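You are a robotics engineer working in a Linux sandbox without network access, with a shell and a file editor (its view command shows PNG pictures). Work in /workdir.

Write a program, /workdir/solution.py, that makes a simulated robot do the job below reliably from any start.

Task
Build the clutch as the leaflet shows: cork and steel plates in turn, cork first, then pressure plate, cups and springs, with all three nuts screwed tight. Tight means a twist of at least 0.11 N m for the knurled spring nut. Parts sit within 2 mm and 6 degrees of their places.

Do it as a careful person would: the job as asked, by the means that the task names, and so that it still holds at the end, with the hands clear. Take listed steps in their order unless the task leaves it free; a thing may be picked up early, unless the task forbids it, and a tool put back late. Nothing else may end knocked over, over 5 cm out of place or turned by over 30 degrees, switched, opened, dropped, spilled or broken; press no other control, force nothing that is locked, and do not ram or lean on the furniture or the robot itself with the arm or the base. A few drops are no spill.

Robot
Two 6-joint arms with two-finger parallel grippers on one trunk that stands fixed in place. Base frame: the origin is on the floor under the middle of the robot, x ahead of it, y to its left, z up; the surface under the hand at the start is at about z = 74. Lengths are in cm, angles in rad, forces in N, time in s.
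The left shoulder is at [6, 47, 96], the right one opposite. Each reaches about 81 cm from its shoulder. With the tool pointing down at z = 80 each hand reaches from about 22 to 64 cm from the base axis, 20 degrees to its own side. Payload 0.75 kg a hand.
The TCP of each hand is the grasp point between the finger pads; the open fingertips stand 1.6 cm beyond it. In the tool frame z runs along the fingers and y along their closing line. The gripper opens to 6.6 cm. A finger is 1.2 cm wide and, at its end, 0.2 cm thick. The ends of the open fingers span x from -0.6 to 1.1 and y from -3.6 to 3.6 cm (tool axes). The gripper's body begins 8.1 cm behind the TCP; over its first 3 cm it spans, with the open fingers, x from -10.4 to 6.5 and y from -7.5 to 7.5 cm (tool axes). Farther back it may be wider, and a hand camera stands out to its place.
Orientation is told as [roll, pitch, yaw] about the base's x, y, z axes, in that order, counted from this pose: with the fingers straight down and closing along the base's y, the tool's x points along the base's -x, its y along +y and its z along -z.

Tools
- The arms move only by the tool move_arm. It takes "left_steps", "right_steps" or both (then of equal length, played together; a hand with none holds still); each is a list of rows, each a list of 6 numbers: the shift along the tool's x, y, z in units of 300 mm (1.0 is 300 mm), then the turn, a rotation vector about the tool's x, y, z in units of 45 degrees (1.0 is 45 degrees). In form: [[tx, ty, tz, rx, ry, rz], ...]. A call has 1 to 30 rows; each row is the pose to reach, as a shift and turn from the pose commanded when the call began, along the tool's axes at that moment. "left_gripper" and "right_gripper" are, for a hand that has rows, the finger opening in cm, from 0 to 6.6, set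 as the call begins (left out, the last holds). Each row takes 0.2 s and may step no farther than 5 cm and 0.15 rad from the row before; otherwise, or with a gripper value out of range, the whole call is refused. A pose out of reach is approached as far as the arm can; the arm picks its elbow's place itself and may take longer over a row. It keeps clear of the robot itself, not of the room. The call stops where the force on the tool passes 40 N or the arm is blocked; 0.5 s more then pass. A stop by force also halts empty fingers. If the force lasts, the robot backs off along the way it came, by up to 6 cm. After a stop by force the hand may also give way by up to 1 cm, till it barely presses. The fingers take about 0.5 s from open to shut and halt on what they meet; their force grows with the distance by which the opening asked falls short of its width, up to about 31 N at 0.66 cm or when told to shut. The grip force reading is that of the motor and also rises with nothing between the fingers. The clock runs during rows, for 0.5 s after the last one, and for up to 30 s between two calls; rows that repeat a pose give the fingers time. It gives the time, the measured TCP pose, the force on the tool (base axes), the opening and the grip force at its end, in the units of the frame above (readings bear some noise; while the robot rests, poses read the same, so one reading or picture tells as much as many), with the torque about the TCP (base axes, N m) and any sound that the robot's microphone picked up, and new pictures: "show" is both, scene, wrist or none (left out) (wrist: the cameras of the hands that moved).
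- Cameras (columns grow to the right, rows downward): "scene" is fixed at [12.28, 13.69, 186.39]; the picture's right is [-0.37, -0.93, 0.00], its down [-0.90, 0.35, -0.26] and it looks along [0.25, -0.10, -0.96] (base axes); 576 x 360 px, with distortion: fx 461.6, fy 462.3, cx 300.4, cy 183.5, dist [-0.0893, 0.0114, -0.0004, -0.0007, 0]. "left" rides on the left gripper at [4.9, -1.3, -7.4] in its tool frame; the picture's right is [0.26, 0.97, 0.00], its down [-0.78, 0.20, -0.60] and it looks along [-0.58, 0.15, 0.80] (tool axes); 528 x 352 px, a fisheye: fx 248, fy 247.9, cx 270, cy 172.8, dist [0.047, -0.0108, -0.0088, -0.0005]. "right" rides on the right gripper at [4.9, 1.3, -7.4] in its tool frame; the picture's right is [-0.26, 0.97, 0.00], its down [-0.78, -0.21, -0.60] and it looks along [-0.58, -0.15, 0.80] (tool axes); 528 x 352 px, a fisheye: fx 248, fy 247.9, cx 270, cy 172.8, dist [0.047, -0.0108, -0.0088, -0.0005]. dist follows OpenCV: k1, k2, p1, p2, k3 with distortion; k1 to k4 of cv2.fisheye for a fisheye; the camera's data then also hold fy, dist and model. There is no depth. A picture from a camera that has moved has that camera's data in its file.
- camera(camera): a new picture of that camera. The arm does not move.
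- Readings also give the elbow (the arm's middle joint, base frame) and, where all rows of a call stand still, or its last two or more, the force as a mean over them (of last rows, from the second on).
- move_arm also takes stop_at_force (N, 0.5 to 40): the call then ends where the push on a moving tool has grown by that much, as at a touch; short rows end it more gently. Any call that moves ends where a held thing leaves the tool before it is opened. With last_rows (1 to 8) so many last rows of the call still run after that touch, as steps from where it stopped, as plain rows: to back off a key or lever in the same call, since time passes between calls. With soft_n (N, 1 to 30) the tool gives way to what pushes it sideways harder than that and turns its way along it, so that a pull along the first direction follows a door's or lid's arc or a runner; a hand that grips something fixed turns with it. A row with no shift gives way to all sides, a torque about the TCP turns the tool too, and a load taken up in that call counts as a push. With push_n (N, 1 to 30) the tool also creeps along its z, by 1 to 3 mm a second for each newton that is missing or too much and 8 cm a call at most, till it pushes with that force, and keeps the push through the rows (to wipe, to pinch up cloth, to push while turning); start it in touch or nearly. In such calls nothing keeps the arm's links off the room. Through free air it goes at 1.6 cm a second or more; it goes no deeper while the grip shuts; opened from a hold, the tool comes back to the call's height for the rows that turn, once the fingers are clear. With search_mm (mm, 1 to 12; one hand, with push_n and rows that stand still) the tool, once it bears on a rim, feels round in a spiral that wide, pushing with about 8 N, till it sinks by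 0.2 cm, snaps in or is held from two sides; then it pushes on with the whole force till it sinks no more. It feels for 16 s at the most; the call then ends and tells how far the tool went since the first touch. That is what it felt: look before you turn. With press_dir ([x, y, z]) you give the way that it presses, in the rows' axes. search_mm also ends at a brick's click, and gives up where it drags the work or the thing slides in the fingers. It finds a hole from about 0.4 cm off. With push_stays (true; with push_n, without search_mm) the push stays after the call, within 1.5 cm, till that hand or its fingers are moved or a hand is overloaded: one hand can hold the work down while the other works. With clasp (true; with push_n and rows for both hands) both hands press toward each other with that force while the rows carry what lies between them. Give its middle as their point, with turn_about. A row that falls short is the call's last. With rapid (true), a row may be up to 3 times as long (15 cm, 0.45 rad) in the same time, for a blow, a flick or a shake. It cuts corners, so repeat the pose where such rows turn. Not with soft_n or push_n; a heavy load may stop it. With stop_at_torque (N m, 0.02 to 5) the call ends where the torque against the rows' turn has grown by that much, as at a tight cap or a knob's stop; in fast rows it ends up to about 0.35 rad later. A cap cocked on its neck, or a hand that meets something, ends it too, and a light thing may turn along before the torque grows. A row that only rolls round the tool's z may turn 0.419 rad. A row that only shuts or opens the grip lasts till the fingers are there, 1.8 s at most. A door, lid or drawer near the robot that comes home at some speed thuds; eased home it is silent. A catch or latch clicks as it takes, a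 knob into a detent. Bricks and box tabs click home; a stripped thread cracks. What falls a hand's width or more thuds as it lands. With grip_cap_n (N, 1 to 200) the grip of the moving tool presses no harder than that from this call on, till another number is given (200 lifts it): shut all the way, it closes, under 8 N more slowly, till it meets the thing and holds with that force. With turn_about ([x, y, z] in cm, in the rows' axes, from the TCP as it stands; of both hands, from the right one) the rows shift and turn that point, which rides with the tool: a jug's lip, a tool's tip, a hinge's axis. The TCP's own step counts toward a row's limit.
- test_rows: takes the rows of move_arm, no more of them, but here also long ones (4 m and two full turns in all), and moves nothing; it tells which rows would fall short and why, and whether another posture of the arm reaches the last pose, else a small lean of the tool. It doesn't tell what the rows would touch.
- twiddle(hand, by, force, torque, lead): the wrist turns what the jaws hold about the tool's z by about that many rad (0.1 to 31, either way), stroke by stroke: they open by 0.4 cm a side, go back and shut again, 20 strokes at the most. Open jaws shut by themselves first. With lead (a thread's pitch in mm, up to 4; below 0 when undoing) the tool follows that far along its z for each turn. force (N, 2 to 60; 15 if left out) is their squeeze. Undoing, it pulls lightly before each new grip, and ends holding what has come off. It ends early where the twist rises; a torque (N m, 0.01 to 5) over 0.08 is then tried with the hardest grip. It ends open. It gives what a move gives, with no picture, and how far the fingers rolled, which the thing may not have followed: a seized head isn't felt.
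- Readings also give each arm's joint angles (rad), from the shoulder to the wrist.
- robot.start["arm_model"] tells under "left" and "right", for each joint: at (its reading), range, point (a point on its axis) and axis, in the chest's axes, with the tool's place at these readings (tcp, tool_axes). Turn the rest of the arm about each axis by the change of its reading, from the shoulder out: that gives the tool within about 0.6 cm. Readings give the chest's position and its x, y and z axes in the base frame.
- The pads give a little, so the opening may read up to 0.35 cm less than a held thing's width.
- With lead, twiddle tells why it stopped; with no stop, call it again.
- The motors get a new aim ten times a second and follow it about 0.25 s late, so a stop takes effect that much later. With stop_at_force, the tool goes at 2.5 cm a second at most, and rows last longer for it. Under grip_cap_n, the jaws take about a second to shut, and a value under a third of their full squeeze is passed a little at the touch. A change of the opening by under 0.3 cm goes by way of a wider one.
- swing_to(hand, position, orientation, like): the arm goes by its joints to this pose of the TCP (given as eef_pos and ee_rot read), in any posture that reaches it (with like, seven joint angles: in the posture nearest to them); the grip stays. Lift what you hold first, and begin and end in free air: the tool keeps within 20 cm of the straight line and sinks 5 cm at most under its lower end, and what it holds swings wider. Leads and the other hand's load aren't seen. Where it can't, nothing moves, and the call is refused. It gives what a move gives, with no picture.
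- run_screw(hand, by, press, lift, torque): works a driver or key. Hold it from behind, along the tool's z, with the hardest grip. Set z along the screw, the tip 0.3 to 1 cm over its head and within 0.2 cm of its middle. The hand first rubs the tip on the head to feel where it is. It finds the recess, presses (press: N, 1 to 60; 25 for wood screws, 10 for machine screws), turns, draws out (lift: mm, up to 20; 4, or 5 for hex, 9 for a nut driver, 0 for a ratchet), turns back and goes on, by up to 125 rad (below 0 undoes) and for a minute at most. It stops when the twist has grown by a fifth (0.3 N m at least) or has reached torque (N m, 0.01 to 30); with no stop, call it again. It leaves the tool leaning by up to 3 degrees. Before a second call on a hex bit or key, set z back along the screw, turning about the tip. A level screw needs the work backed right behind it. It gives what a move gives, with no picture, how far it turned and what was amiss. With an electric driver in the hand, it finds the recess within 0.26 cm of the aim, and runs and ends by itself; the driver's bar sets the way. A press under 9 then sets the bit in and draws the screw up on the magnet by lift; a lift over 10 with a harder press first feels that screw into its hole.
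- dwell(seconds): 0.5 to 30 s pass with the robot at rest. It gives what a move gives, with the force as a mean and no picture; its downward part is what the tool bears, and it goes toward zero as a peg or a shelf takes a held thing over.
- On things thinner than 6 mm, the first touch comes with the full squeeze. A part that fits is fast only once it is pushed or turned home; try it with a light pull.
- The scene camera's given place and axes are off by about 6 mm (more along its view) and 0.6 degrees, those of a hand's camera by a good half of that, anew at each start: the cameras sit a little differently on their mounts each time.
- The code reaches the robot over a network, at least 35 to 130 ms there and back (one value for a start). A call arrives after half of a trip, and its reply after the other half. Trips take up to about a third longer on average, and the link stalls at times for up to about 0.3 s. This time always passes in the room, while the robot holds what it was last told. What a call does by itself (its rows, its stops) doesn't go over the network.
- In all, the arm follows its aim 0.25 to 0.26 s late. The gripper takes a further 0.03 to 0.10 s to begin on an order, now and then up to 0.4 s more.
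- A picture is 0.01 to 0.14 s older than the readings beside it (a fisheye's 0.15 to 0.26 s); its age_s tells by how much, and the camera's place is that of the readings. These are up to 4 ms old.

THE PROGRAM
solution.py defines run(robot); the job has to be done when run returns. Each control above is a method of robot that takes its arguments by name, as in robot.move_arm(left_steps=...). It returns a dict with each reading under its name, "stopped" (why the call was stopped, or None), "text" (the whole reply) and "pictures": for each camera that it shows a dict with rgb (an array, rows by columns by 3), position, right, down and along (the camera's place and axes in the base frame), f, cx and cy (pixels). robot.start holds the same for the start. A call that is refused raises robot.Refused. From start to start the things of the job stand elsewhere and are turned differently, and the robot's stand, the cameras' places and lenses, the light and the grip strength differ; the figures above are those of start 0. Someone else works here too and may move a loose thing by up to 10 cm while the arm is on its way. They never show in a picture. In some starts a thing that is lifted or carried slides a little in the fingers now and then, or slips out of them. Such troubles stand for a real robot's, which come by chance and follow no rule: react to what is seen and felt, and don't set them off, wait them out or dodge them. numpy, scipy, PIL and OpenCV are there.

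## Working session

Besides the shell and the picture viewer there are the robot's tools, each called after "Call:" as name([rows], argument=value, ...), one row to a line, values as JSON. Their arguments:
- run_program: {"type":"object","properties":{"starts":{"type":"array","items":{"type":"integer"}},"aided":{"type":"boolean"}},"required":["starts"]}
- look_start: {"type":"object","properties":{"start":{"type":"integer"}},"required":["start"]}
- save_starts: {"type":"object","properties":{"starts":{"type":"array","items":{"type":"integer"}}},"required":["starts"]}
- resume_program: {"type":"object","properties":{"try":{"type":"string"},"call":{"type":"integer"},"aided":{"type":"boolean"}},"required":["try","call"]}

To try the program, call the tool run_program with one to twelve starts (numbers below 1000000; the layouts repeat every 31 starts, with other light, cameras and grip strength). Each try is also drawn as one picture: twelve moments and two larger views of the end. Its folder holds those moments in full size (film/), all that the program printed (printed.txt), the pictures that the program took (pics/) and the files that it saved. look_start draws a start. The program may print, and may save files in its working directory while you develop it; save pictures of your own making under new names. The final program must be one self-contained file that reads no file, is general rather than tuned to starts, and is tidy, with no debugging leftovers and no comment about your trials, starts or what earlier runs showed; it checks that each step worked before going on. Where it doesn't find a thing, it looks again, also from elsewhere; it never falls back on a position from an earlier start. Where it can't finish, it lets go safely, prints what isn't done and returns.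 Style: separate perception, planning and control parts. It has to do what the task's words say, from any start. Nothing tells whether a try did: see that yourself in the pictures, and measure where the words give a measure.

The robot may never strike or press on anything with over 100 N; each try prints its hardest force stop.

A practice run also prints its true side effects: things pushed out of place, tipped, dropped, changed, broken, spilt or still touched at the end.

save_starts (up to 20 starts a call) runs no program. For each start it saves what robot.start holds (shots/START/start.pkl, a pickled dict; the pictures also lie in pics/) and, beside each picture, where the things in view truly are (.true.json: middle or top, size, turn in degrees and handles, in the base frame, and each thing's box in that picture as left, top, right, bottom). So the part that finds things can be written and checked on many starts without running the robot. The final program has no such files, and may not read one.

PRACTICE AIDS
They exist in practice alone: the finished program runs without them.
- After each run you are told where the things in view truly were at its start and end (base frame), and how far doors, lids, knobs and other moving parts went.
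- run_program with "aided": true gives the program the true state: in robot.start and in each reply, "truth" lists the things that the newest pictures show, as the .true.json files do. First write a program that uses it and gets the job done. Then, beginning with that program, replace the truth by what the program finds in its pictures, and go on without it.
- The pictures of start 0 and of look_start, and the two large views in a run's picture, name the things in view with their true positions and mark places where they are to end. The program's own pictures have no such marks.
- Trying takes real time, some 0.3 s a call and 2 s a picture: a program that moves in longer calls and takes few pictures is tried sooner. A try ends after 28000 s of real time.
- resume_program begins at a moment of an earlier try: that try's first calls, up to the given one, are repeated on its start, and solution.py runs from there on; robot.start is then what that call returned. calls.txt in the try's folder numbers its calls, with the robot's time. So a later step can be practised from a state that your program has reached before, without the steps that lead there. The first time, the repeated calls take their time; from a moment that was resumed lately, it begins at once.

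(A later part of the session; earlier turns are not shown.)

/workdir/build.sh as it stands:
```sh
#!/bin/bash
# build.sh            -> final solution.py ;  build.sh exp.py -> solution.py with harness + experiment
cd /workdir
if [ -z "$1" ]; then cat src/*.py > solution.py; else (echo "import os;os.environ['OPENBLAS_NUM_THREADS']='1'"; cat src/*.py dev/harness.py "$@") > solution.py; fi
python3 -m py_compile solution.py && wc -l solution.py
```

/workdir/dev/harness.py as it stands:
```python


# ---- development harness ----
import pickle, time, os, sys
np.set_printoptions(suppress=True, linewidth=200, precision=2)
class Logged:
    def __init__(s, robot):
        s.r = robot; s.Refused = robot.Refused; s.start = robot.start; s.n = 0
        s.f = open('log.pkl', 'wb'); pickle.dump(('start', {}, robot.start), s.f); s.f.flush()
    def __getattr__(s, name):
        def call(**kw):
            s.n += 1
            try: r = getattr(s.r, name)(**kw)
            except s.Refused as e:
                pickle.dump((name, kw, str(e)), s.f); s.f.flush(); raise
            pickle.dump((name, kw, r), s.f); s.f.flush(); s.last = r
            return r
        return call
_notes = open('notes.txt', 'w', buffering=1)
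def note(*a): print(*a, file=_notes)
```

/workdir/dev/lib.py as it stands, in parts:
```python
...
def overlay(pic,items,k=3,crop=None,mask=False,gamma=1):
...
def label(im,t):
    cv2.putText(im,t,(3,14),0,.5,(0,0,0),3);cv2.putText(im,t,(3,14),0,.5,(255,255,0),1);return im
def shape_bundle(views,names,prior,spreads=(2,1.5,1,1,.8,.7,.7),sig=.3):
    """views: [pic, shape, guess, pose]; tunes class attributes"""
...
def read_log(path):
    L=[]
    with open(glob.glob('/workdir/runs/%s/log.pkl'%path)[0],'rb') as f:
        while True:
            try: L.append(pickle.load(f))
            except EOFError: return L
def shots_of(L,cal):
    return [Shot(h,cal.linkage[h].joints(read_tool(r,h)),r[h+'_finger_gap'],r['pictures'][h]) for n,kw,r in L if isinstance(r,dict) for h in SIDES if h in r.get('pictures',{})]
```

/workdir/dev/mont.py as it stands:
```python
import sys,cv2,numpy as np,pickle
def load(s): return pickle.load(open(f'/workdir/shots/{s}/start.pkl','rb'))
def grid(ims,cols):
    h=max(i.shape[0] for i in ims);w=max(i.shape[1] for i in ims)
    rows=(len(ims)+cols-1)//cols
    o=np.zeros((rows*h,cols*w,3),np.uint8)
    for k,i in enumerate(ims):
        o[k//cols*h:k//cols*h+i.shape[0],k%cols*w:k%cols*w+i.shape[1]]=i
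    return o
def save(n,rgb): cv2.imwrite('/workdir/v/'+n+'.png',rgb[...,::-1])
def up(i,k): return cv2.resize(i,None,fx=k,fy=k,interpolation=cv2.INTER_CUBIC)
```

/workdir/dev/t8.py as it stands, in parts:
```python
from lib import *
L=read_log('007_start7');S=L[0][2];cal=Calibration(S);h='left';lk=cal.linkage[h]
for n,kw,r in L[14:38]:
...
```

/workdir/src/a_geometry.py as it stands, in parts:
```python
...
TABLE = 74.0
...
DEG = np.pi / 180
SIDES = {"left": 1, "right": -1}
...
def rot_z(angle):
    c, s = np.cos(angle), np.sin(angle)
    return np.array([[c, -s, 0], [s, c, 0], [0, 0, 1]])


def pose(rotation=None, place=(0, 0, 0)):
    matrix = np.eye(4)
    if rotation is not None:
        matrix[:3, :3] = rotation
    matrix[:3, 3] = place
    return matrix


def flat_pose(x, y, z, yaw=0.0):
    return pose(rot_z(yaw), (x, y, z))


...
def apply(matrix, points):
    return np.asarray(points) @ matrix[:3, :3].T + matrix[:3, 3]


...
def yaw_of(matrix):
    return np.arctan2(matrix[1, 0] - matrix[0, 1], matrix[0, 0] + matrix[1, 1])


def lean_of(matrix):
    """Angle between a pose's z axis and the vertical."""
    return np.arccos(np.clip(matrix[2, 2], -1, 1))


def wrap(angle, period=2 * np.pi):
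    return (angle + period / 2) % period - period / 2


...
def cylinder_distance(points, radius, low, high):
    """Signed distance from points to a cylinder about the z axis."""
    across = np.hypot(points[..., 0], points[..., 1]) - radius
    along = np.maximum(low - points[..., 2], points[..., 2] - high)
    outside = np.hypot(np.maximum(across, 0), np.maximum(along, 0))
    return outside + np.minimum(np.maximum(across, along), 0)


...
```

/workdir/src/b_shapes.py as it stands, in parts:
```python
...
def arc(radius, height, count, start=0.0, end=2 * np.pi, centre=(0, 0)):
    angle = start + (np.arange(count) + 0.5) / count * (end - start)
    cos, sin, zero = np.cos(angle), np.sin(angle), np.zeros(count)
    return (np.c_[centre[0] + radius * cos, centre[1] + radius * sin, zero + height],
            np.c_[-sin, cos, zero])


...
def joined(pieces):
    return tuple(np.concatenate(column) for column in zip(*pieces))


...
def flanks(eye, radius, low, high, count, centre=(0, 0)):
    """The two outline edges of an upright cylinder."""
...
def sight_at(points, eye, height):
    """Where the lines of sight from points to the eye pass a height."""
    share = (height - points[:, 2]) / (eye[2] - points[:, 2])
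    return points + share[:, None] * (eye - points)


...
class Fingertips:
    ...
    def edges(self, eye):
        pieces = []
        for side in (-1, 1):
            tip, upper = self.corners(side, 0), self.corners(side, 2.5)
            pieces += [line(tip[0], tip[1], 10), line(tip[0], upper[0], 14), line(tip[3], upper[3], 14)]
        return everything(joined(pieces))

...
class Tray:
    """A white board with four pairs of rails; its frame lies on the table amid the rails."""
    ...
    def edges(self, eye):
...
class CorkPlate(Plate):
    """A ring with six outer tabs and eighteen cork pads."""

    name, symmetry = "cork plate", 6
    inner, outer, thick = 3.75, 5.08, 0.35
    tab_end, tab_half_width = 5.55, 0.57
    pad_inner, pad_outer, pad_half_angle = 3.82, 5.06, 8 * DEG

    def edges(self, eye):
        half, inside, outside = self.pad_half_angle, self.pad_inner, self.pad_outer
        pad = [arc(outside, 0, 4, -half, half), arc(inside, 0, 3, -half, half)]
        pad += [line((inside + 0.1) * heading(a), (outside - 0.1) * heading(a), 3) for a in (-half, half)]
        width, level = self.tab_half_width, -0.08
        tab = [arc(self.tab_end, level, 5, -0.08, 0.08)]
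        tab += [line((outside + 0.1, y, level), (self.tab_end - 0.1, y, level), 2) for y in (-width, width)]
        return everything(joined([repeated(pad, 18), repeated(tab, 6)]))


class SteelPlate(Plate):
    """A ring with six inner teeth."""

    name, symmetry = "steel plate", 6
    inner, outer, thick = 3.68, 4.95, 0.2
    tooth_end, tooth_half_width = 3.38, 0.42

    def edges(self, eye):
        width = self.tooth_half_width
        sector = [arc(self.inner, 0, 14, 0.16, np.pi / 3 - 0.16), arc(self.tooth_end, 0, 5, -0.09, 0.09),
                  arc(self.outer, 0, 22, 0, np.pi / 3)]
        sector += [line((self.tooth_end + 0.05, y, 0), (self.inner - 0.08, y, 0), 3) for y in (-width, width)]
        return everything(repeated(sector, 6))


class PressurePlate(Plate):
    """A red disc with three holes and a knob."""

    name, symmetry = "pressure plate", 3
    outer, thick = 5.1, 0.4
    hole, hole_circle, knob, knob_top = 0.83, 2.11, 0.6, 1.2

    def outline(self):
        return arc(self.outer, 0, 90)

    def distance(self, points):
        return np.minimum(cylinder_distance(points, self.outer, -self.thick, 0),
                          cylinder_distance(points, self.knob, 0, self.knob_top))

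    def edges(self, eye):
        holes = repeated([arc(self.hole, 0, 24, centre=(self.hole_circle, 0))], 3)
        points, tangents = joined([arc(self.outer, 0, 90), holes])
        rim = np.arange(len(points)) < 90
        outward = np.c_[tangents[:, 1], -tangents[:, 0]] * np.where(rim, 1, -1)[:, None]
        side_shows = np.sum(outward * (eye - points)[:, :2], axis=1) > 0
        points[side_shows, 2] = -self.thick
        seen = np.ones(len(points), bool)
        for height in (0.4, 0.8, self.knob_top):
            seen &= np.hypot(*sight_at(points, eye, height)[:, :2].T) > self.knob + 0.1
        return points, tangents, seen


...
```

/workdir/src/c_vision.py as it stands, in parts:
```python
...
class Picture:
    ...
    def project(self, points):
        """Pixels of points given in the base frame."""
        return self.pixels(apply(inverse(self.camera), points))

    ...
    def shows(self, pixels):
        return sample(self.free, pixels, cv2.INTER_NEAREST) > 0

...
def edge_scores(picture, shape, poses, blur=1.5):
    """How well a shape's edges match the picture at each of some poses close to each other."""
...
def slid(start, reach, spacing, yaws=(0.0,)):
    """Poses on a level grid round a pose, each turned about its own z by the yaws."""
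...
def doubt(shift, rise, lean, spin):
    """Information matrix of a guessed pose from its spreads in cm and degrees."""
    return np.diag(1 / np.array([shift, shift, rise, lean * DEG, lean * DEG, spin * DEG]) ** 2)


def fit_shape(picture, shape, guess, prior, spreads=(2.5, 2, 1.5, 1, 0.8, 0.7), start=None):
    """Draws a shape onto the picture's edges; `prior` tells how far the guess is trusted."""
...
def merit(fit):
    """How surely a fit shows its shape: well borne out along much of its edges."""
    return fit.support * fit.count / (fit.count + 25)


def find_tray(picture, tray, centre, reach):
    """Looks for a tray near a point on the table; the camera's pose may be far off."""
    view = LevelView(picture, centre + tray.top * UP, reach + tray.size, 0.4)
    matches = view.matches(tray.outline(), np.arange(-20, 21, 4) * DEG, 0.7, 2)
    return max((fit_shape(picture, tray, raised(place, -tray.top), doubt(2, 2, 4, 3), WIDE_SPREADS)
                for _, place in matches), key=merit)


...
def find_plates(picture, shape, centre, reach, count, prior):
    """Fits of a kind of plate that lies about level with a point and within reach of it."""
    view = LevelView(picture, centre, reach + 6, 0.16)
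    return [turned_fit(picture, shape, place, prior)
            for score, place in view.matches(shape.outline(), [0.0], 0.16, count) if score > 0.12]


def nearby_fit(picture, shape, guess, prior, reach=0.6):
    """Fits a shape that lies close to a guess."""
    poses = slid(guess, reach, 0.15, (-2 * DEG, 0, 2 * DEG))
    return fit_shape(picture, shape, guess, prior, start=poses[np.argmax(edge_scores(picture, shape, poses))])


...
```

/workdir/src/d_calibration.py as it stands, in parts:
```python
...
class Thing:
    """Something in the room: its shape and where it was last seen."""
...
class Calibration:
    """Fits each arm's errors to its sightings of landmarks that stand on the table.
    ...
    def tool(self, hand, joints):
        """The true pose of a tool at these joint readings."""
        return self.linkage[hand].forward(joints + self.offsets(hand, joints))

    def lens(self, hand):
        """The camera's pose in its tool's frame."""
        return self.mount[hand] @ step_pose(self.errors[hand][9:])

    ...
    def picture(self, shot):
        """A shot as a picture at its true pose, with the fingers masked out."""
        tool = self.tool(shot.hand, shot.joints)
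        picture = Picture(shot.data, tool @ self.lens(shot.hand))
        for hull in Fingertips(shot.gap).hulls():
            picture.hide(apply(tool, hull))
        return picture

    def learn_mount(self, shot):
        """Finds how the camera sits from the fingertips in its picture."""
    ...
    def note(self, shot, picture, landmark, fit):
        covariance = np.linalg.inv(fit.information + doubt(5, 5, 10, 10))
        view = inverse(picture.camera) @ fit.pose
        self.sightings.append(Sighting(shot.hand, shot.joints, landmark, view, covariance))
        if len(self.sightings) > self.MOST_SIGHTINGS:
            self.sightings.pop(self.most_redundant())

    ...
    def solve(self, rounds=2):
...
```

```bash
cd /workdir; grep -vE "^miss" runs/009_start11/notes.txt | sed -E 's/ +/ /g; s/(\.[0-9])[0-9]+/\1/g' | tail -64
```

```text
right ['tr 0.6 0.0 0.2']
left [-1.0 -0.0 0.0 1.3 -1.6 2.1 -0.1 -0.0 0.0] [ 0.2 0.2 -0.7] [-0.1 0.2 -0.1]
right [-0.9 -0.2 0.0 0.7 1.3 -2.8 -0.0 0. -0.0] [-0.2 -0.0 -0.2] [ 0.1 0.2 -0.1]
chi [0. 2. 1. 1. 1. 1. 0. 0. 3. 2. 0. 0. 2. 1. 1. 0. 2. 1. 6. 7. 7. 6. 0. 0.]
left ['cl 0.5 0.0 0.4']
[ 0.8 -0.5 0. ]
rad cmd [ 1.2 -0.8 0. ] read [ 2.3 -0.3 -0.4] [ 0.2 -3.9 -4.6] true-read [-0.1 -1.2 -0.3] [-3.6 5.5 -0.4] 0.5
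rad cmd [ 2.4 -1.7 0. ] read [ 3.1 -1.2 -1.0] [ 0.1 -5.9 -4.6] true-read [-0.1 -1.0 -0.2] [-3.3 5.8 -0.6] 0.5
rad cmd [ 3.7 -2.5 0. ] read [ 4.6 -2.4 -0.3] [ 0.1 -5.9 -4.7] true-read [-0.2 -0.6 -0.3] [-1.2 6.9 0.5] 0.5
rad cmd [ 4.9 -3.4 0. ] read [ 5.1 -3.1 -1.3] [ 0.2 -3.9 -4.8] true-read [ 0.1 -0.7 -0.0] [-2.2 4.8 1.0] 0.5
rad cmd [ 6.1 -4.2 0. ] read [ 7.0 -4.1 -0.9] [ 0.1 -3.9 -4.9] true-read [-0.3 -0.9 -0.5 ] [-3.9 5.8 0.4 ] 0.5
rad cmd [ 4.9 -3.4 0. ] read [ 7.0 -4.2 -0.9] [ 0.1 -3.9 -4.9] true-read [ 0.2 -1.3 -0.5] [-2.9 10.2 -0.5] 0.5
rad cmd [ 3.7 -2.5 0. ] read [ 6.3 -3.7 -2.9] [ 0.2 -3.9 -4.8] true-read [ 0.1 -1.3 -0.1] [-3.5 6.9 -0.8] 0.6
rad cmd [ 2.4 -1.7 0. ] read [ 4.5 -2.6 -5.7] [ 0.5 3.0 -4.7] true-read [-0.2 -1.0 -0.5] [-4.3 4.4 -0.9] 0.6
rad cmd [ 1.2 -0.8 0. ] read [ 3.4 -1.9 -7.7] [ 0.7 7.0 -4.7 ] true-read [-0.2 -0.7 -0.2] [-3.9 2.9 1.1] 0.5
rad cmd [-0. -0. 0.] read [ 1.6 -0.8 -10.4] [ 0.9 10.0 -4.5] true-read [ 0.1 -0.7 -0.1] [-2.6 4.0 0.3] 0.6
rad cmd [-1.2 0.8 0. ] read [ 0.4 0.0 -10.1] [ 1.0 12.0 -4.5] true-read [ 0.1 -1.2 -0.5] [-5.2 5.1 -0.8 ] 0.6
rad cmd [-2.4 1.7 0. ] read [-0.2 0.5 -9.9] [ 1.0 13.0 -4.5] true-read [-0.1 -1.1 -0.5] [-5.9 4.5 -0.6] 0.6
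rad cmd [-3.7 2.5 0. ] read [-1.7 1.5 -9.4] [ 1.1 13.0 -4.4] true-read [-0.2 -1.2 -0.2] [-6.3 6.4 -1.8] 0.6
rad cmd [-4.9 3.4 0. ] read [-3.6 2.7 -9.7] [-0.7 13.1 -4.2] true-read [-0.0 -1.0 -0.3] [-3.6 5.1 -1.6 ] 0.6
rad cmd [-3.7 2.5 0. ] read [-3.7 2.6 -9.6] [-0.7 13.1 -4.2] true-read [-0.2 -0.9 -0.3] [-4.3 5.3 -2.4] 0.6
rad cmd [-2.4 1.7 0. ] read [-3.4 2.5 -8.6] [-0.8 13.1 -4.3] true-read [-0.2 -1.1 -0.4] [-5.1 6.2 -2.1] 0.6
rad cmd [-1.2 0.8 0. ] read [-1.9 1.2 -6.1 ] [ 0.8 8.0 -4.4] true-read [-0.1 -0.9 -0.6] [-5.5 4.8 -0.8] 0.6
rad cmd [-0. -0. 0.] read [ 0.1 -0.0 -3.1] [ 0.6 3.0 -4.6] true-read [-0.1 -1.1 -0.2] [-5.0 5.3 -0.3] 0.6
tan cmd [0.8 1.2 0. ] read [ 0.2 -0.1 -2.8] [ 0.5 1.0 -4.5] true-read [ 0.0 -0.9 -0.3 ] [-3.1 7.4 0.4] 0.6
tan cmd [1.7 2.4 0. ] read [ 0.4 -0.2 -2.8] [ 0.5 1.0 -4.5] true-read [ 0.0 -1.0 -0.1] [-3.4 8.2 -0.7] 0.6
tan cmd [2.5 3.7 0. ] read [ 1.0 0.4 -2.6] [ 0.4 1.0 -4.6 ] true-read [-0.2 -0.8 -0.3] [-3.7 4.6 0.0] 0.5
tan cmd [3.4 4.9 0. ] read [ 2.5 2.3 -2.6] [-0.6 1.1 -6.5] true-read [-0.3 -0.8 -0.4] [-2.7 3.6 0.9] 0.5
tan cmd [4.2 6.1 0. ] read [ 3.1 3.2 -2.6] [-0.6 1.2 -6.5] true-read [-0.2 -0.8 -0.2] [-1.3 4.1 2.5 ] 0.5
tan cmd [3.4 4.9 0. ] read [ 3.2 3.2 -2.6] [-0.6 1.2 -6.5] true-read [ 0.0 -0.9 -0.2] [-2.4 7.0 0.9] 0.6
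tan cmd [2.5 3.7 0. ] read [ 3.3 3.2 -2.6] [-0.7 -0.7 -6.5] true-read [ 0.2 -1.1 -0.3] [-2.4 10.6 -1.4] 0.5
tan cmd [1.7 2.4 0. ] read [ 3.3 3.1 -2.6] [-0.7 -0.7 -6.5] true-read [ 0.1 -0.8 -0.3] [-1.0 8.0 1.4] 0.5
tan cmd [0.8 1.2 0. ] read [ 2.6 2.3 -2.5] [ 0.2 -0.8 -4.5] true-read [ 0.2 -0.9 -0.5] [-3.2 7.1 -1.7 ] 0.6
tan cmd [-0. -0. 0.] read [ 2.0 1.1 -2.7] [ 0.3 -0.8 -4.5] true-read [-0.2 -1.4 -0.3] [-5.6 6.1 -1.2] 0.5
tan cmd [-0.8 -1.2 0. ] read [ 1.2 -0.4 -2.8] [ 0.4 -0.9 -4.5] true-read [-0.1 -0.8 -0.1] [-3.6 5.9 0.4] 0.6
tan cmd [-1.7 -2.4 0. ] read [ 0.4 -1.7 -2.7] [ 0.5 -1. -4.5] true-read [-0.1 -0.9 -0.1] [-3.5 6.6 -0.4] 0.6
tan cmd [-2.5 -3.7 0. ] read [-0.6 -3.2 -2.4] [ 0.6 -1.0 -4.5] true-read [-0.1 -0.9 -0.5] [-5.9 4.9 -0.3 ] 0.6
tan cmd [-3.4 -4.9 0. ] read [-1.3 -4.2 -2.3] [ 0.7 -1.1 -4.5] true-read [-0.1 -1.2 -0.6] [-4.8 5.3 0.8] 0.6
tan cmd [-2.5 -3.7 0. ] read [-1.3 -4.3 -2.3] [ 0.7 -1.1 -4.6 ] true-read [-0.0 -1.0 -0.5] [-3.7 5.9 1.4] 0.6
tan cmd [-1.7 -2.4 0. ] read [-1.2 -4.4 -2.2] [ 0.7 -1.1 -4.6] true-read [-0.1 -1.2 -0.6] [-5.5 6.3 0.2] 0.6
tan cmd [-0.8 -1.2 0. ] read [-1.2 -4.4 -2.2] [ 0.7 -1.1 -4.6] true-read [-0.1 -1.2 -0.5] [-6.0 4.9 0.8 ] 0.6
tan cmd [-0. -0. 0.] read [-0.8 -3.9 -2.2] [ 0.6 -1.1 -4.6] true-read [-0.0 -1.2 -0.5] [-5.4 6.5 -1.4] 0.6
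up cmd [-0. -0. 3.] read [-1.5 -2.8 -2.4] [ 0.8 4.9 -4.7] true-read [-0. -1.0 -0.2] [-4.6 6.1 -0.1] 0.6
up cmd [-0. -0. 6.] read [-2.7 -1.9 -1.8] [-0.8 12.9 -4.8] true-read [ 0.0 -1.0 -0.5] [-2.6 3.4 1.5] 0.6
up cmd [-0. -0. 9.] read [-1.7 -2.0 0.1] [-0.8 12.9 -5.0] true-read [-0.3 -1.2 -0.2] [-4.2 3.9 0.3] 0.6
up cmd [-0. -0. 12.] read [-2. -1.9 1.4] [-0.8 14.9 -5.1] true-read [-0.1 -1.0 -0.1] [-3.1 5.3 0.8] 0.5
up cmd [-0. -0. 15.] read [-2.3 -1.5 3.0] [-0.6 19.9 -5.3] true-read [ 0.0 -1.1 -0.3] [-4.1 5.9 -0.8] 0.6
up cmd [-0. -0. 12.] read [-1.4 -2.1 3.2] [-0.8 14.9 -5.3] true-read [ 0.0 -1.2 -0.2] [-4.0 6. -0.0] 0.6
up cmd [-0. -0. 9.] read [ 0.4 -3.2 3.4] [ 0.6 4.9 -5.1] true-read [-0.0 -1.0 -0.4] [-3.2 7.7 0.3] 0.6
up cmd [-0. -0. 6.] read [ 0.9 -3.4 3.1] [ 0.5 0.9 -5.0] true-read [-0.0 -1.2 -0.5] [-4.7 6.2 0.1] 0.6
up cmd [-0. -0. 3.] read [ 1.3 -3.6 1.8 ] [ 0.3 -4.0 -4.8] true-read [-0.0 -1.1 -0.1] [-3.4 7.1 0.3] 0.5
up cmd [-0. -0. -0.] read [ 1.3 -3.7 0.2] [ 0.3 -7.1 -6.6] true-read [ 0.1 -1.1 -0.3 ] [-4.1 5.5 1.7] 0.6
up cmd [-0. -0. -3.] read [ 1.5 -3.9 -1.2] [ 0.2 -11.0 -5.4] true-read [ 0.2 -1.2 0.3] [-4.5 5.6 -0.3] 0.6
up cmd [-0. -0. -6.] read [ 1.7 -3.6 -3.8] [ 0.2 -11.0 -5.3 ] true-read [ 0.1 -1.4 0.4] [-3.5 2.5 0.3] 0.6
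up cmd [-0. -0. -9.] read [ 2.1 -3.8 -6.2] [ 0.1 -13.0 -5.1] true-read [ 0.0 -1.2 -0.4] [-2.6 6.5 0.2] 0.6
up cmd [ -0. -0. -12.] read [ 1.7 -3.5 -9.6] [ 0.3 -11.0 -4.9] true-read [-0.0 -1.1 0.7] [-2.8 3.9 -0.4] 0.6
up cmd [-0. -0. -9.] read [ 0.9 -3.1 -9.9 ] [ 0.5 -6.0 -6.0] true-read [-0.1 -0.9 -0.5] [-4.2 4.4 0.0] 0.6
up cmd [-0. -0. -6.] read [-0.4 -1.9 -9.8] [ 0.8 0.9 -6.2 ] true-read [-0.1 -1.1 -0.5] [-5.3 6.2 -0.0] 0.6
up cmd [-0. -0. -3.] read [-1.4 -1.4 -9.9] [-0.8 7.9 -6.3 ] true-read [-0.1 -0.8 -0.3] [-3.5 2.9 0.7 ] 0.6
up cmd [-0. -0. -0.] read [-1.3 -1.2 -8.7 ] [-0.7 11. -6.4] true-read [-0.5 -0.9 -0.1] [-4.5 4.0 0.1] 0.6
still cmd [-0. -0. -0.] read [-1.2 -1.2 -8.5 ] [-0.7 11. -6.4] true-read [-0.3 -0.8 -0.0] [-3.0 4.1 1.2] 0.6
still cmd [-0. -0. -0.] read [-1.0 -1.2 -8.2 ] [-0.7 11. -6.5] true-read [-0.4 -1.0 -0.0] [-4.3 3.7 0.9] 0.6
still cmd [-0. -0. -0.] read [-0.8 -1.2 -7.6] [-0.8 10.0 -6.5] true-read [-0.3 -1.0 -0.4] [-3.6 4.7 0.9] 0.6
still cmd [-0. -0. -0.] read [-0.6 -1.2 -7.4] [-0.8 10.0 -6.5] true-read [-0.3 -0.9 -0.3] [-2.3 4.0 1.5] 0.6
```

```bash
cd /workdir
cd dev; cat >> lib.py <<'E'
def standing(p): return flat_pose(p[0,3],p[1,3],TABLE,yaw_of(p))
def calibrate(L,most=40):
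    S=L[0][2];cal=Calibration(S);SH=shots_of(L,cal);tr={};B=None
    for sh in SH[:2]:
        side=SIDES[sh.hand];cal.learn_mount(sh);pic=cal.picture(sh);f=find_tray(pic,Tray(side),np.array([48,10+32*side,74.]),22)
        tr[sh.hand]=Thing(Tray(side),standing(f.pose));cal.note(sh,pic,tr[sh.hand],f)
    cal.solve(4)
    for k,sh in enumerate(SH[2:most]):
        pic=cal.picture(sh)
        for t in tr.values():
            if pic.shows(pic.project(apply(t.pose,t.shape.edges(None)[0]))).mean()<.35: continue
            f=nearby_fit(pic,t.shape,t.pose,doubt(1,1,2,2))
            if merit(f)<.6: f=max(f,find_tray(pic,t.shape,t.pose[:3,3],5),key=merit)
            if merit(f)>.55: cal.note(sh,pic,t,f)
        cal.solve(2)
    return cal,SH,tr
def all_truth(L):
    things=[]
    for n,kw,r in L:
        for t in (r.get('truth',[]) if isinstance(r,dict) else []):
            things=[o for o in things if np.linalg.norm(np.array(o['centre'])-t['centre'])>.6 or o['name']!=t['name']]+[t]
    return things
E
cat > t10.py <<'E'
from lib import *
ims={'cup':[],'ing':[],'nut':[]}
for s in (5,7):
    L=read_log('007_start%d'%s);cal,SH,tr=calibrate(L,19)
    for t in all_truth(L):
        if t['size'][0]>3: continue
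        c=np.array(t['centre']);C=[]
        for sh in SH[19:]:
            cam=cal.tool(sh.hand,sh.joints)@cal.lens(sh.hand);d=np.linalg.norm(cam[:3,3]-c)
            if d<19:
                pic=cal.picture(sh);u=pic.project(c)
                if pic.shows(u[None])[0]: C.append((d,u,sh))
        for d,u,sh in sorted(C,key=lambda x:x[0])[:2]:
            im=cv2.getRectSubPix(sh.data['rgb'],(64,64),tuple(map(float,u)))[::-1,::-1]
            ims[t['name'][-3:]].append(label(up(im,4).copy(),'%d d%.0f t%d'%(s,d,t['tilt'])))
save('a',grid(ims['cup'][:12]+ims['nut'][:12]+ims['ing'][:8],8))
E
python3 t10.py
```

```text
(no output)
```

View /workdir/v/a.png

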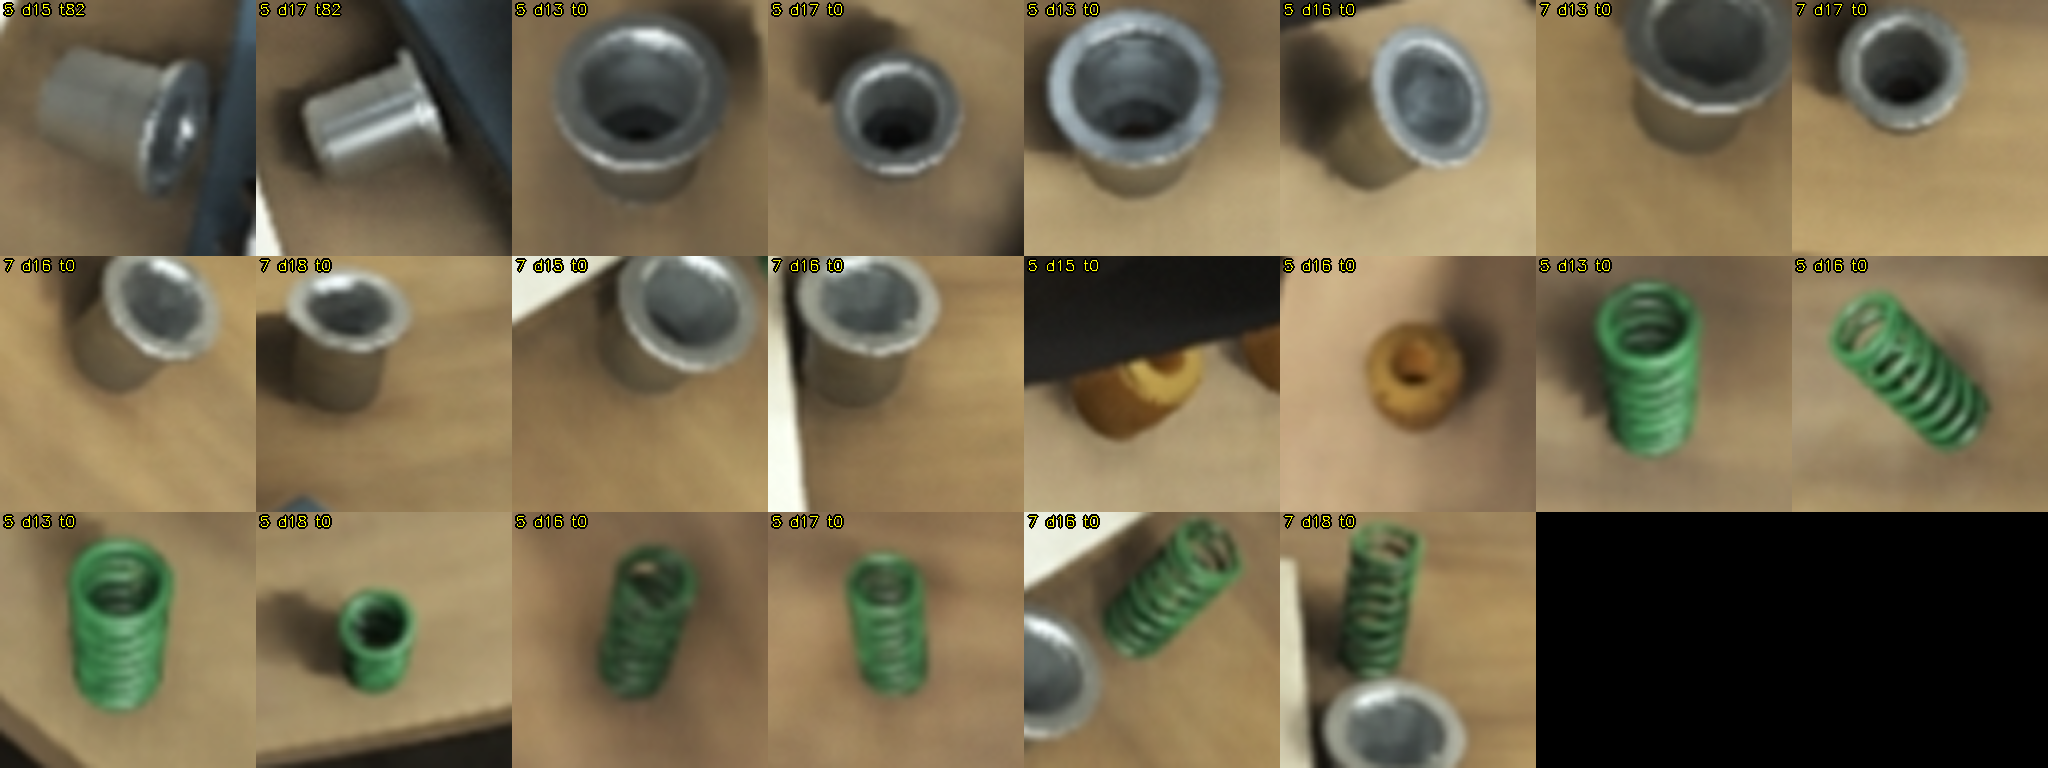

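```bash
cd /workdir; cat >> src/b_shapes.py <<'E'
class Sleeve:
    """What cups, springs and nuts share: a round body with a bore; its frame lies at its middle."""

    size, symmetry = 1.8, 0

    @property
    def rim(self):
        return self.radius

    def edges(self, eye):
        half = self.length / 2
        near = np.sign(eye[2]) * half
        bearing = np.arctan2(eye[1], eye[0])
        front = self.rim if near > 0 else self.radius - self.bevel
        back = self.radius - self.bevel if near > 0 else self.rim
        points, tangents = joined([
            arc(front, near, 24), arc(self.bore if near > 0 else self.lower_bore, near, 16),
            arc(back, -near, 24, bearing - np.pi, bearing + np.pi), flanks(eye, self.radius, -half + 0.15, half - 0.15, 10)])
        seen = np.ones(len(points), bool)
        for height, radius in ((near, front), (0.5 * near, self.radius), (-0.6 * near, self.radius)):
            behind = (height - points[:, 2]) * near > 0.05
            seen &= ~behind | (np.hypot(*sight_at(points, eye, height)[:, :2].T) > radius - 0.02)
        return points, tangents, seen

    def distance(self, points):
        return cylinder_distance(points, self.rim, -self.length / 2, self.length / 2)


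class Cup(Sleeve):
    name = "spring cup"
    radius, rim, length, bore, lower_bore, bevel = 0.8, 1.05, 2.0, 0.72, 0.35, 0.05


class Spring(Sleeve):
    name = "spring"
    radius, length, bore, lower_bore, bevel = 0.65, 3.0, 0.48, 0.48, 0.0


class Nut(Sleeve):
    name = "nut"
    radius, length, bore, lower_bore, bevel = 0.75, 1.6, 0.3, 0.3, 0.1


E
cd dev; cat >> lib.py <<'E'
KIND={'cork plate':CorkPlate,'steel plate':SteelPlate,'pressure plate':PressurePlate,'spring cup':Cup,'clutch spring':Spring,'knurled spring nut':Nut}
E
cat > t11.py <<'E'
from lib import *
V={}
for s in ('007_start5','007_start7'):
    L=read_log(s);cal,SH,tr=calibrate(L,19)
    for t in all_truth(L):
        if t['name'] not in KIND or t['tilt']>15: continue
        c=np.array(t['centre']);sh=KIND[t['name']]();C=[]
        for k,o in enumerate(SH):
            cam=cal.tool(o.hand,o.joints)@cal.lens(o.hand);d=np.linalg.norm(cam[:3,3]-c)
            if d<(19 if isinstance(sh,Sleeve) else 32): C.append((d,k))
        n=0
        for d,k in sorted(C):
            pic=cal.picture(SH[k]);g=flat_pose(*c)
            if isinstance(sh,Plate):
                g[2,3]={'c':76.65,'s':76.5,'p':c[2]-.4}[t['name'][0]]
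                if pic.shows(pic.project(apply(g,arc(5,0,30)[0]))).mean()<.7: continue
                F=find_plates(pic,sh,g[:3,3],1,1,doubt(1,.3,6,10) if t['tilt'] else doubt(1,.15,.4,10))
                if not F: continue
                f=F[0];g=pose(f.pose[:3,:3] if t['tilt'] else rot_z(yaw_of(f.pose)),[*f.pose[:2,3],g[2,3]+(f.pose[2,3]-g[2,3])*(t['tilt']>0)])
            else:
                if pic.shows(pic.project(apply(g,arc(1,0,30)[0]))).mean()<.9: continue
                P=slid(g,1.2,.1);b=P[np.argmax(edge_scores(pic,sh,P,1))];g=b;f=fit_shape(pic,sh,b,doubt(.5,.1,.5,1),(1.5,1,.8,.7))
            V.setdefault(t['name'],[]).append([pic,sh,g,f.pose]);n+=1
            print(s[-1],t['name'][:6],SH[k].hand[0],'d%.0f'%d,'%.2f'%f.support,f.pose[:3,3]-c,'%.1f'%(lean_of(f.pose)/DEG),'%.0f'%(wrap(yaw_of(f.pose)/DEG-t['yaw'],360/sh.symmetry)) if sh.symmetry else '',end=' | ')
            if n==(3 if t['name'][0]=='p' else 2): break
        if n: print()
for n,N in (('cork plate','tab_end tab_half_width pad_inner pad_outer pad_half_angle'),('steel plate','inner outer tooth_end tooth_half_width'),('pressure plate','outer thick hole hole_circle'),('spring cup','radius rim length bore'),('clutch spring','radius length bore'),('knurled spring nut','radius length bore bevel')):
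    v=[x for x in V[n] if fit_shape(x[0],x[1],x[2],doubt(1,.15,1,10),(1,),x[3]).support>.4]
    if v: shape_bundle(v,N.split(),doubt(1,.1,.5,10),sig=.1)
save('a',grid([overlay(v[0],[(v[1],v[3])],3,(170,150)) for n in ('cork plate','steel plate','pressure plate') for v in V[n][:4]],4))
save('b',grid([overlay(v[0],[(v[1],v[3])],4,(64,64)) for n in ('spring cup','clutch spring','knurled spring nut') for v in V[n][:8]],8))
E
python3 t11.py
```

```text
5 clutch l d13 0.47 [ 0.19  0.21 -0.14] 0.5  | 5 clutch l d16 0.32 [ 0.15  0.24 -0.1 ] 0.0  | 
5 cork p l d17 0.69 [0.03 0.15 0.07] 0.1 -0 | 5 cork p l d22 0.65 [-0.06  0.07  0.18] 0.2 -0 | 
5 steel  r d21 0.48 [0.06 0.18 0.03] 0.2 30 | 5 steel  r d27 0.51 [-0.01  0.26 -0.06] 0.3 29 | 
5 cork p l d22 0.61 [0.05 0.14 0.25] 0.1 -0 | 5 cork p l d25 0.56 [0.09 0.09 0.09] 0.2 -0 | 
5 steel  r d17 0.47 [0.09 0.19 0.04] 0.2 30 | 5 steel  r d27 0.42 [-0.    0.22  0.07] 0.2 28 | 
5 cork p l d17 0.68 [-0.11  0.12  0.07] 0.2 -0 | 5 cork p l d21 0.63 [-0.05  0.21  0.15] 0.2 -0 | 
5 steel  r d17 0.52 [0.1  0.18 0.14] 0.2 30 | 5 steel  r d24 0.50 [ 0.23  0.14 -0.05] 0.3 28 | 
5 cork p l d25 0.56 [-0.02  0.05  0.05] 0.2 -0 | 5 cork p l d27 0.68 [0.03 0.01 0.02] 0.1 -0 | 
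5 pressu r d17 0.82 [ 0.09  0.1  -0.43] 8.6 -30 | 5 pressu r d26 0.81 [ 0.21  0.17 -0.59] 8.7 -30 | 5 pressu r d26 0.77 [ 0.07  0.27 -0.59] 8.8 -30 | 
5 clutch l d13 0.51 [ 0.06  0.2  -0.14] 0.5  | 5 clutch l d18 0.50 [-0.01  0.13 -0.04] 0.3  | 
5 spring l d13 0.53 [0.03 0.07 0.  ] 0.1  | 5 spring l d17 0.48 [-0.   -0.   -0.03] 0.0  | 
5 spring l d13 0.61 [ 0.13  0.22 -0.04] 0.2  | 5 spring l d16 0.55 [ 0.1   0.21 -0.04] 0.2  | 
5 clutch r d16 0.46 [ 0.2   0.25 -0.1 ] 0.3  | 5 clutch r d17 0.46 [ 0.24  0.18 -0.04] 0.2  | 
5 knurle r d16 0.59 [ 0.07  0.07 -0.06] 0.1  | 5 knurle r d17 0.55 [ 0.03  0.11 -0.02] 0.0  | 
7 cork p l d18 0.69 [0.87 0.37 0.04] 0.1 0 | 7 cork p l d20 0.61 [0.9  0.39 0.05] 0.1 0 | 
7 steel  r d17 0.49 [ 1.06  0.35 -0.05] 0.2 -29 | 7 steel  r d27 0.50 [ 1.07  0.46 -0.04] 0.1 -30 | 
7 cork p l d19 0.57 [0.84 0.49 0.16] 0.2 0 | 7 cork p l d22 0.46 [0.84 0.55 0.07] 0.1 0 | 
7 steel  r d17 0.58 [ 1.24  0.3  -0.08] 0.3 -30 | 7 steel  r d20 0.54 [ 1.18  0.19 -0.12] 0.1 -30 | 
7 cork p l d17 0.65 [0.83 0.37 0.05] 0.2 0 | 7 cork p l d22 0.45 [0.82 0.42 0.17] 0.2 -0 | 
7 steel  r d18 0.56 [1.23 0.39 0.08] 0.2 30 | 7 steel  r d22 0.56 [ 1.25  0.32 -0.06] 0.3 29 | 
7 cork p l d24 0.52 [0.95 0.38 0.03] 0.2 -0 | 7 cork p l d26 0.61 [0.95 0.4  0.05] 0.1 0 | 
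7 pressu r d18 0.81 [ 1.17  0.4  -0.48] 9.3 -30 | 7 pressu r d19 0.73 [ 1.16  0.46 -0.33] 9.7 -30 | 7 pressu r d21 0.70 [ 1.2   0.37 -0.55] 9.3 -41 | 
7 spring l d13 0.51 [0.84 0.42 0.02] 0.0  | 7 spring l d17 0.65 [ 0.78  0.35 -0.02] 0.1  | 
7 clutch l d16 0.40 [ 1.14  0.51 -0.07] 0.2  | 7 clutch l d18 0.37 [ 1.01  0.43 -0.11] 0.2  | 
7 spring l d16 0.66 [0.97 0.45 0.01] 0.2  | 7 spring l d18 0.67 [ 1.    0.42 -0.01] 0.2  | 
7 clutch l d12 0.50 [ 0.89  0.45 -0.11] 0.6  | 7 clutch l d13 0.42 [ 0.96  0.51 -0.13] 0.4  | 
7 spring l d15 0.48 [0.93 0.46 0.02] 0.2  | 7 spring l d16 0.65 [0.9  0.44 0.04] 0.2  | 
tab_end 5.567(0.011), tab_half_width 0.585(0.009), pad_inner 3.756(0.007), pad_outer 5.041(0.009), pad_half_angle 0.139(0.001)
inner 3.605(0.007), outer 4.957(0.009), tooth_end 3.309(0.009), tooth_half_width 0.402(0.008)
outer 5.098(0.014), thick 0.357(0.035), hole 0.839(0.010), hole_circle 2.116(0.011)
radius 0.816(0.011), rim 1.050(0.007), length 1.935(0.032), bore 0.734(0.008)
radius 0.607(0.005), length 2.808(0.038), bore 0.563(0.009)
radius 0.716(0.011), length 1.600(0.100), bore 0.339(0.016), bevel 0.100(0.100)
```

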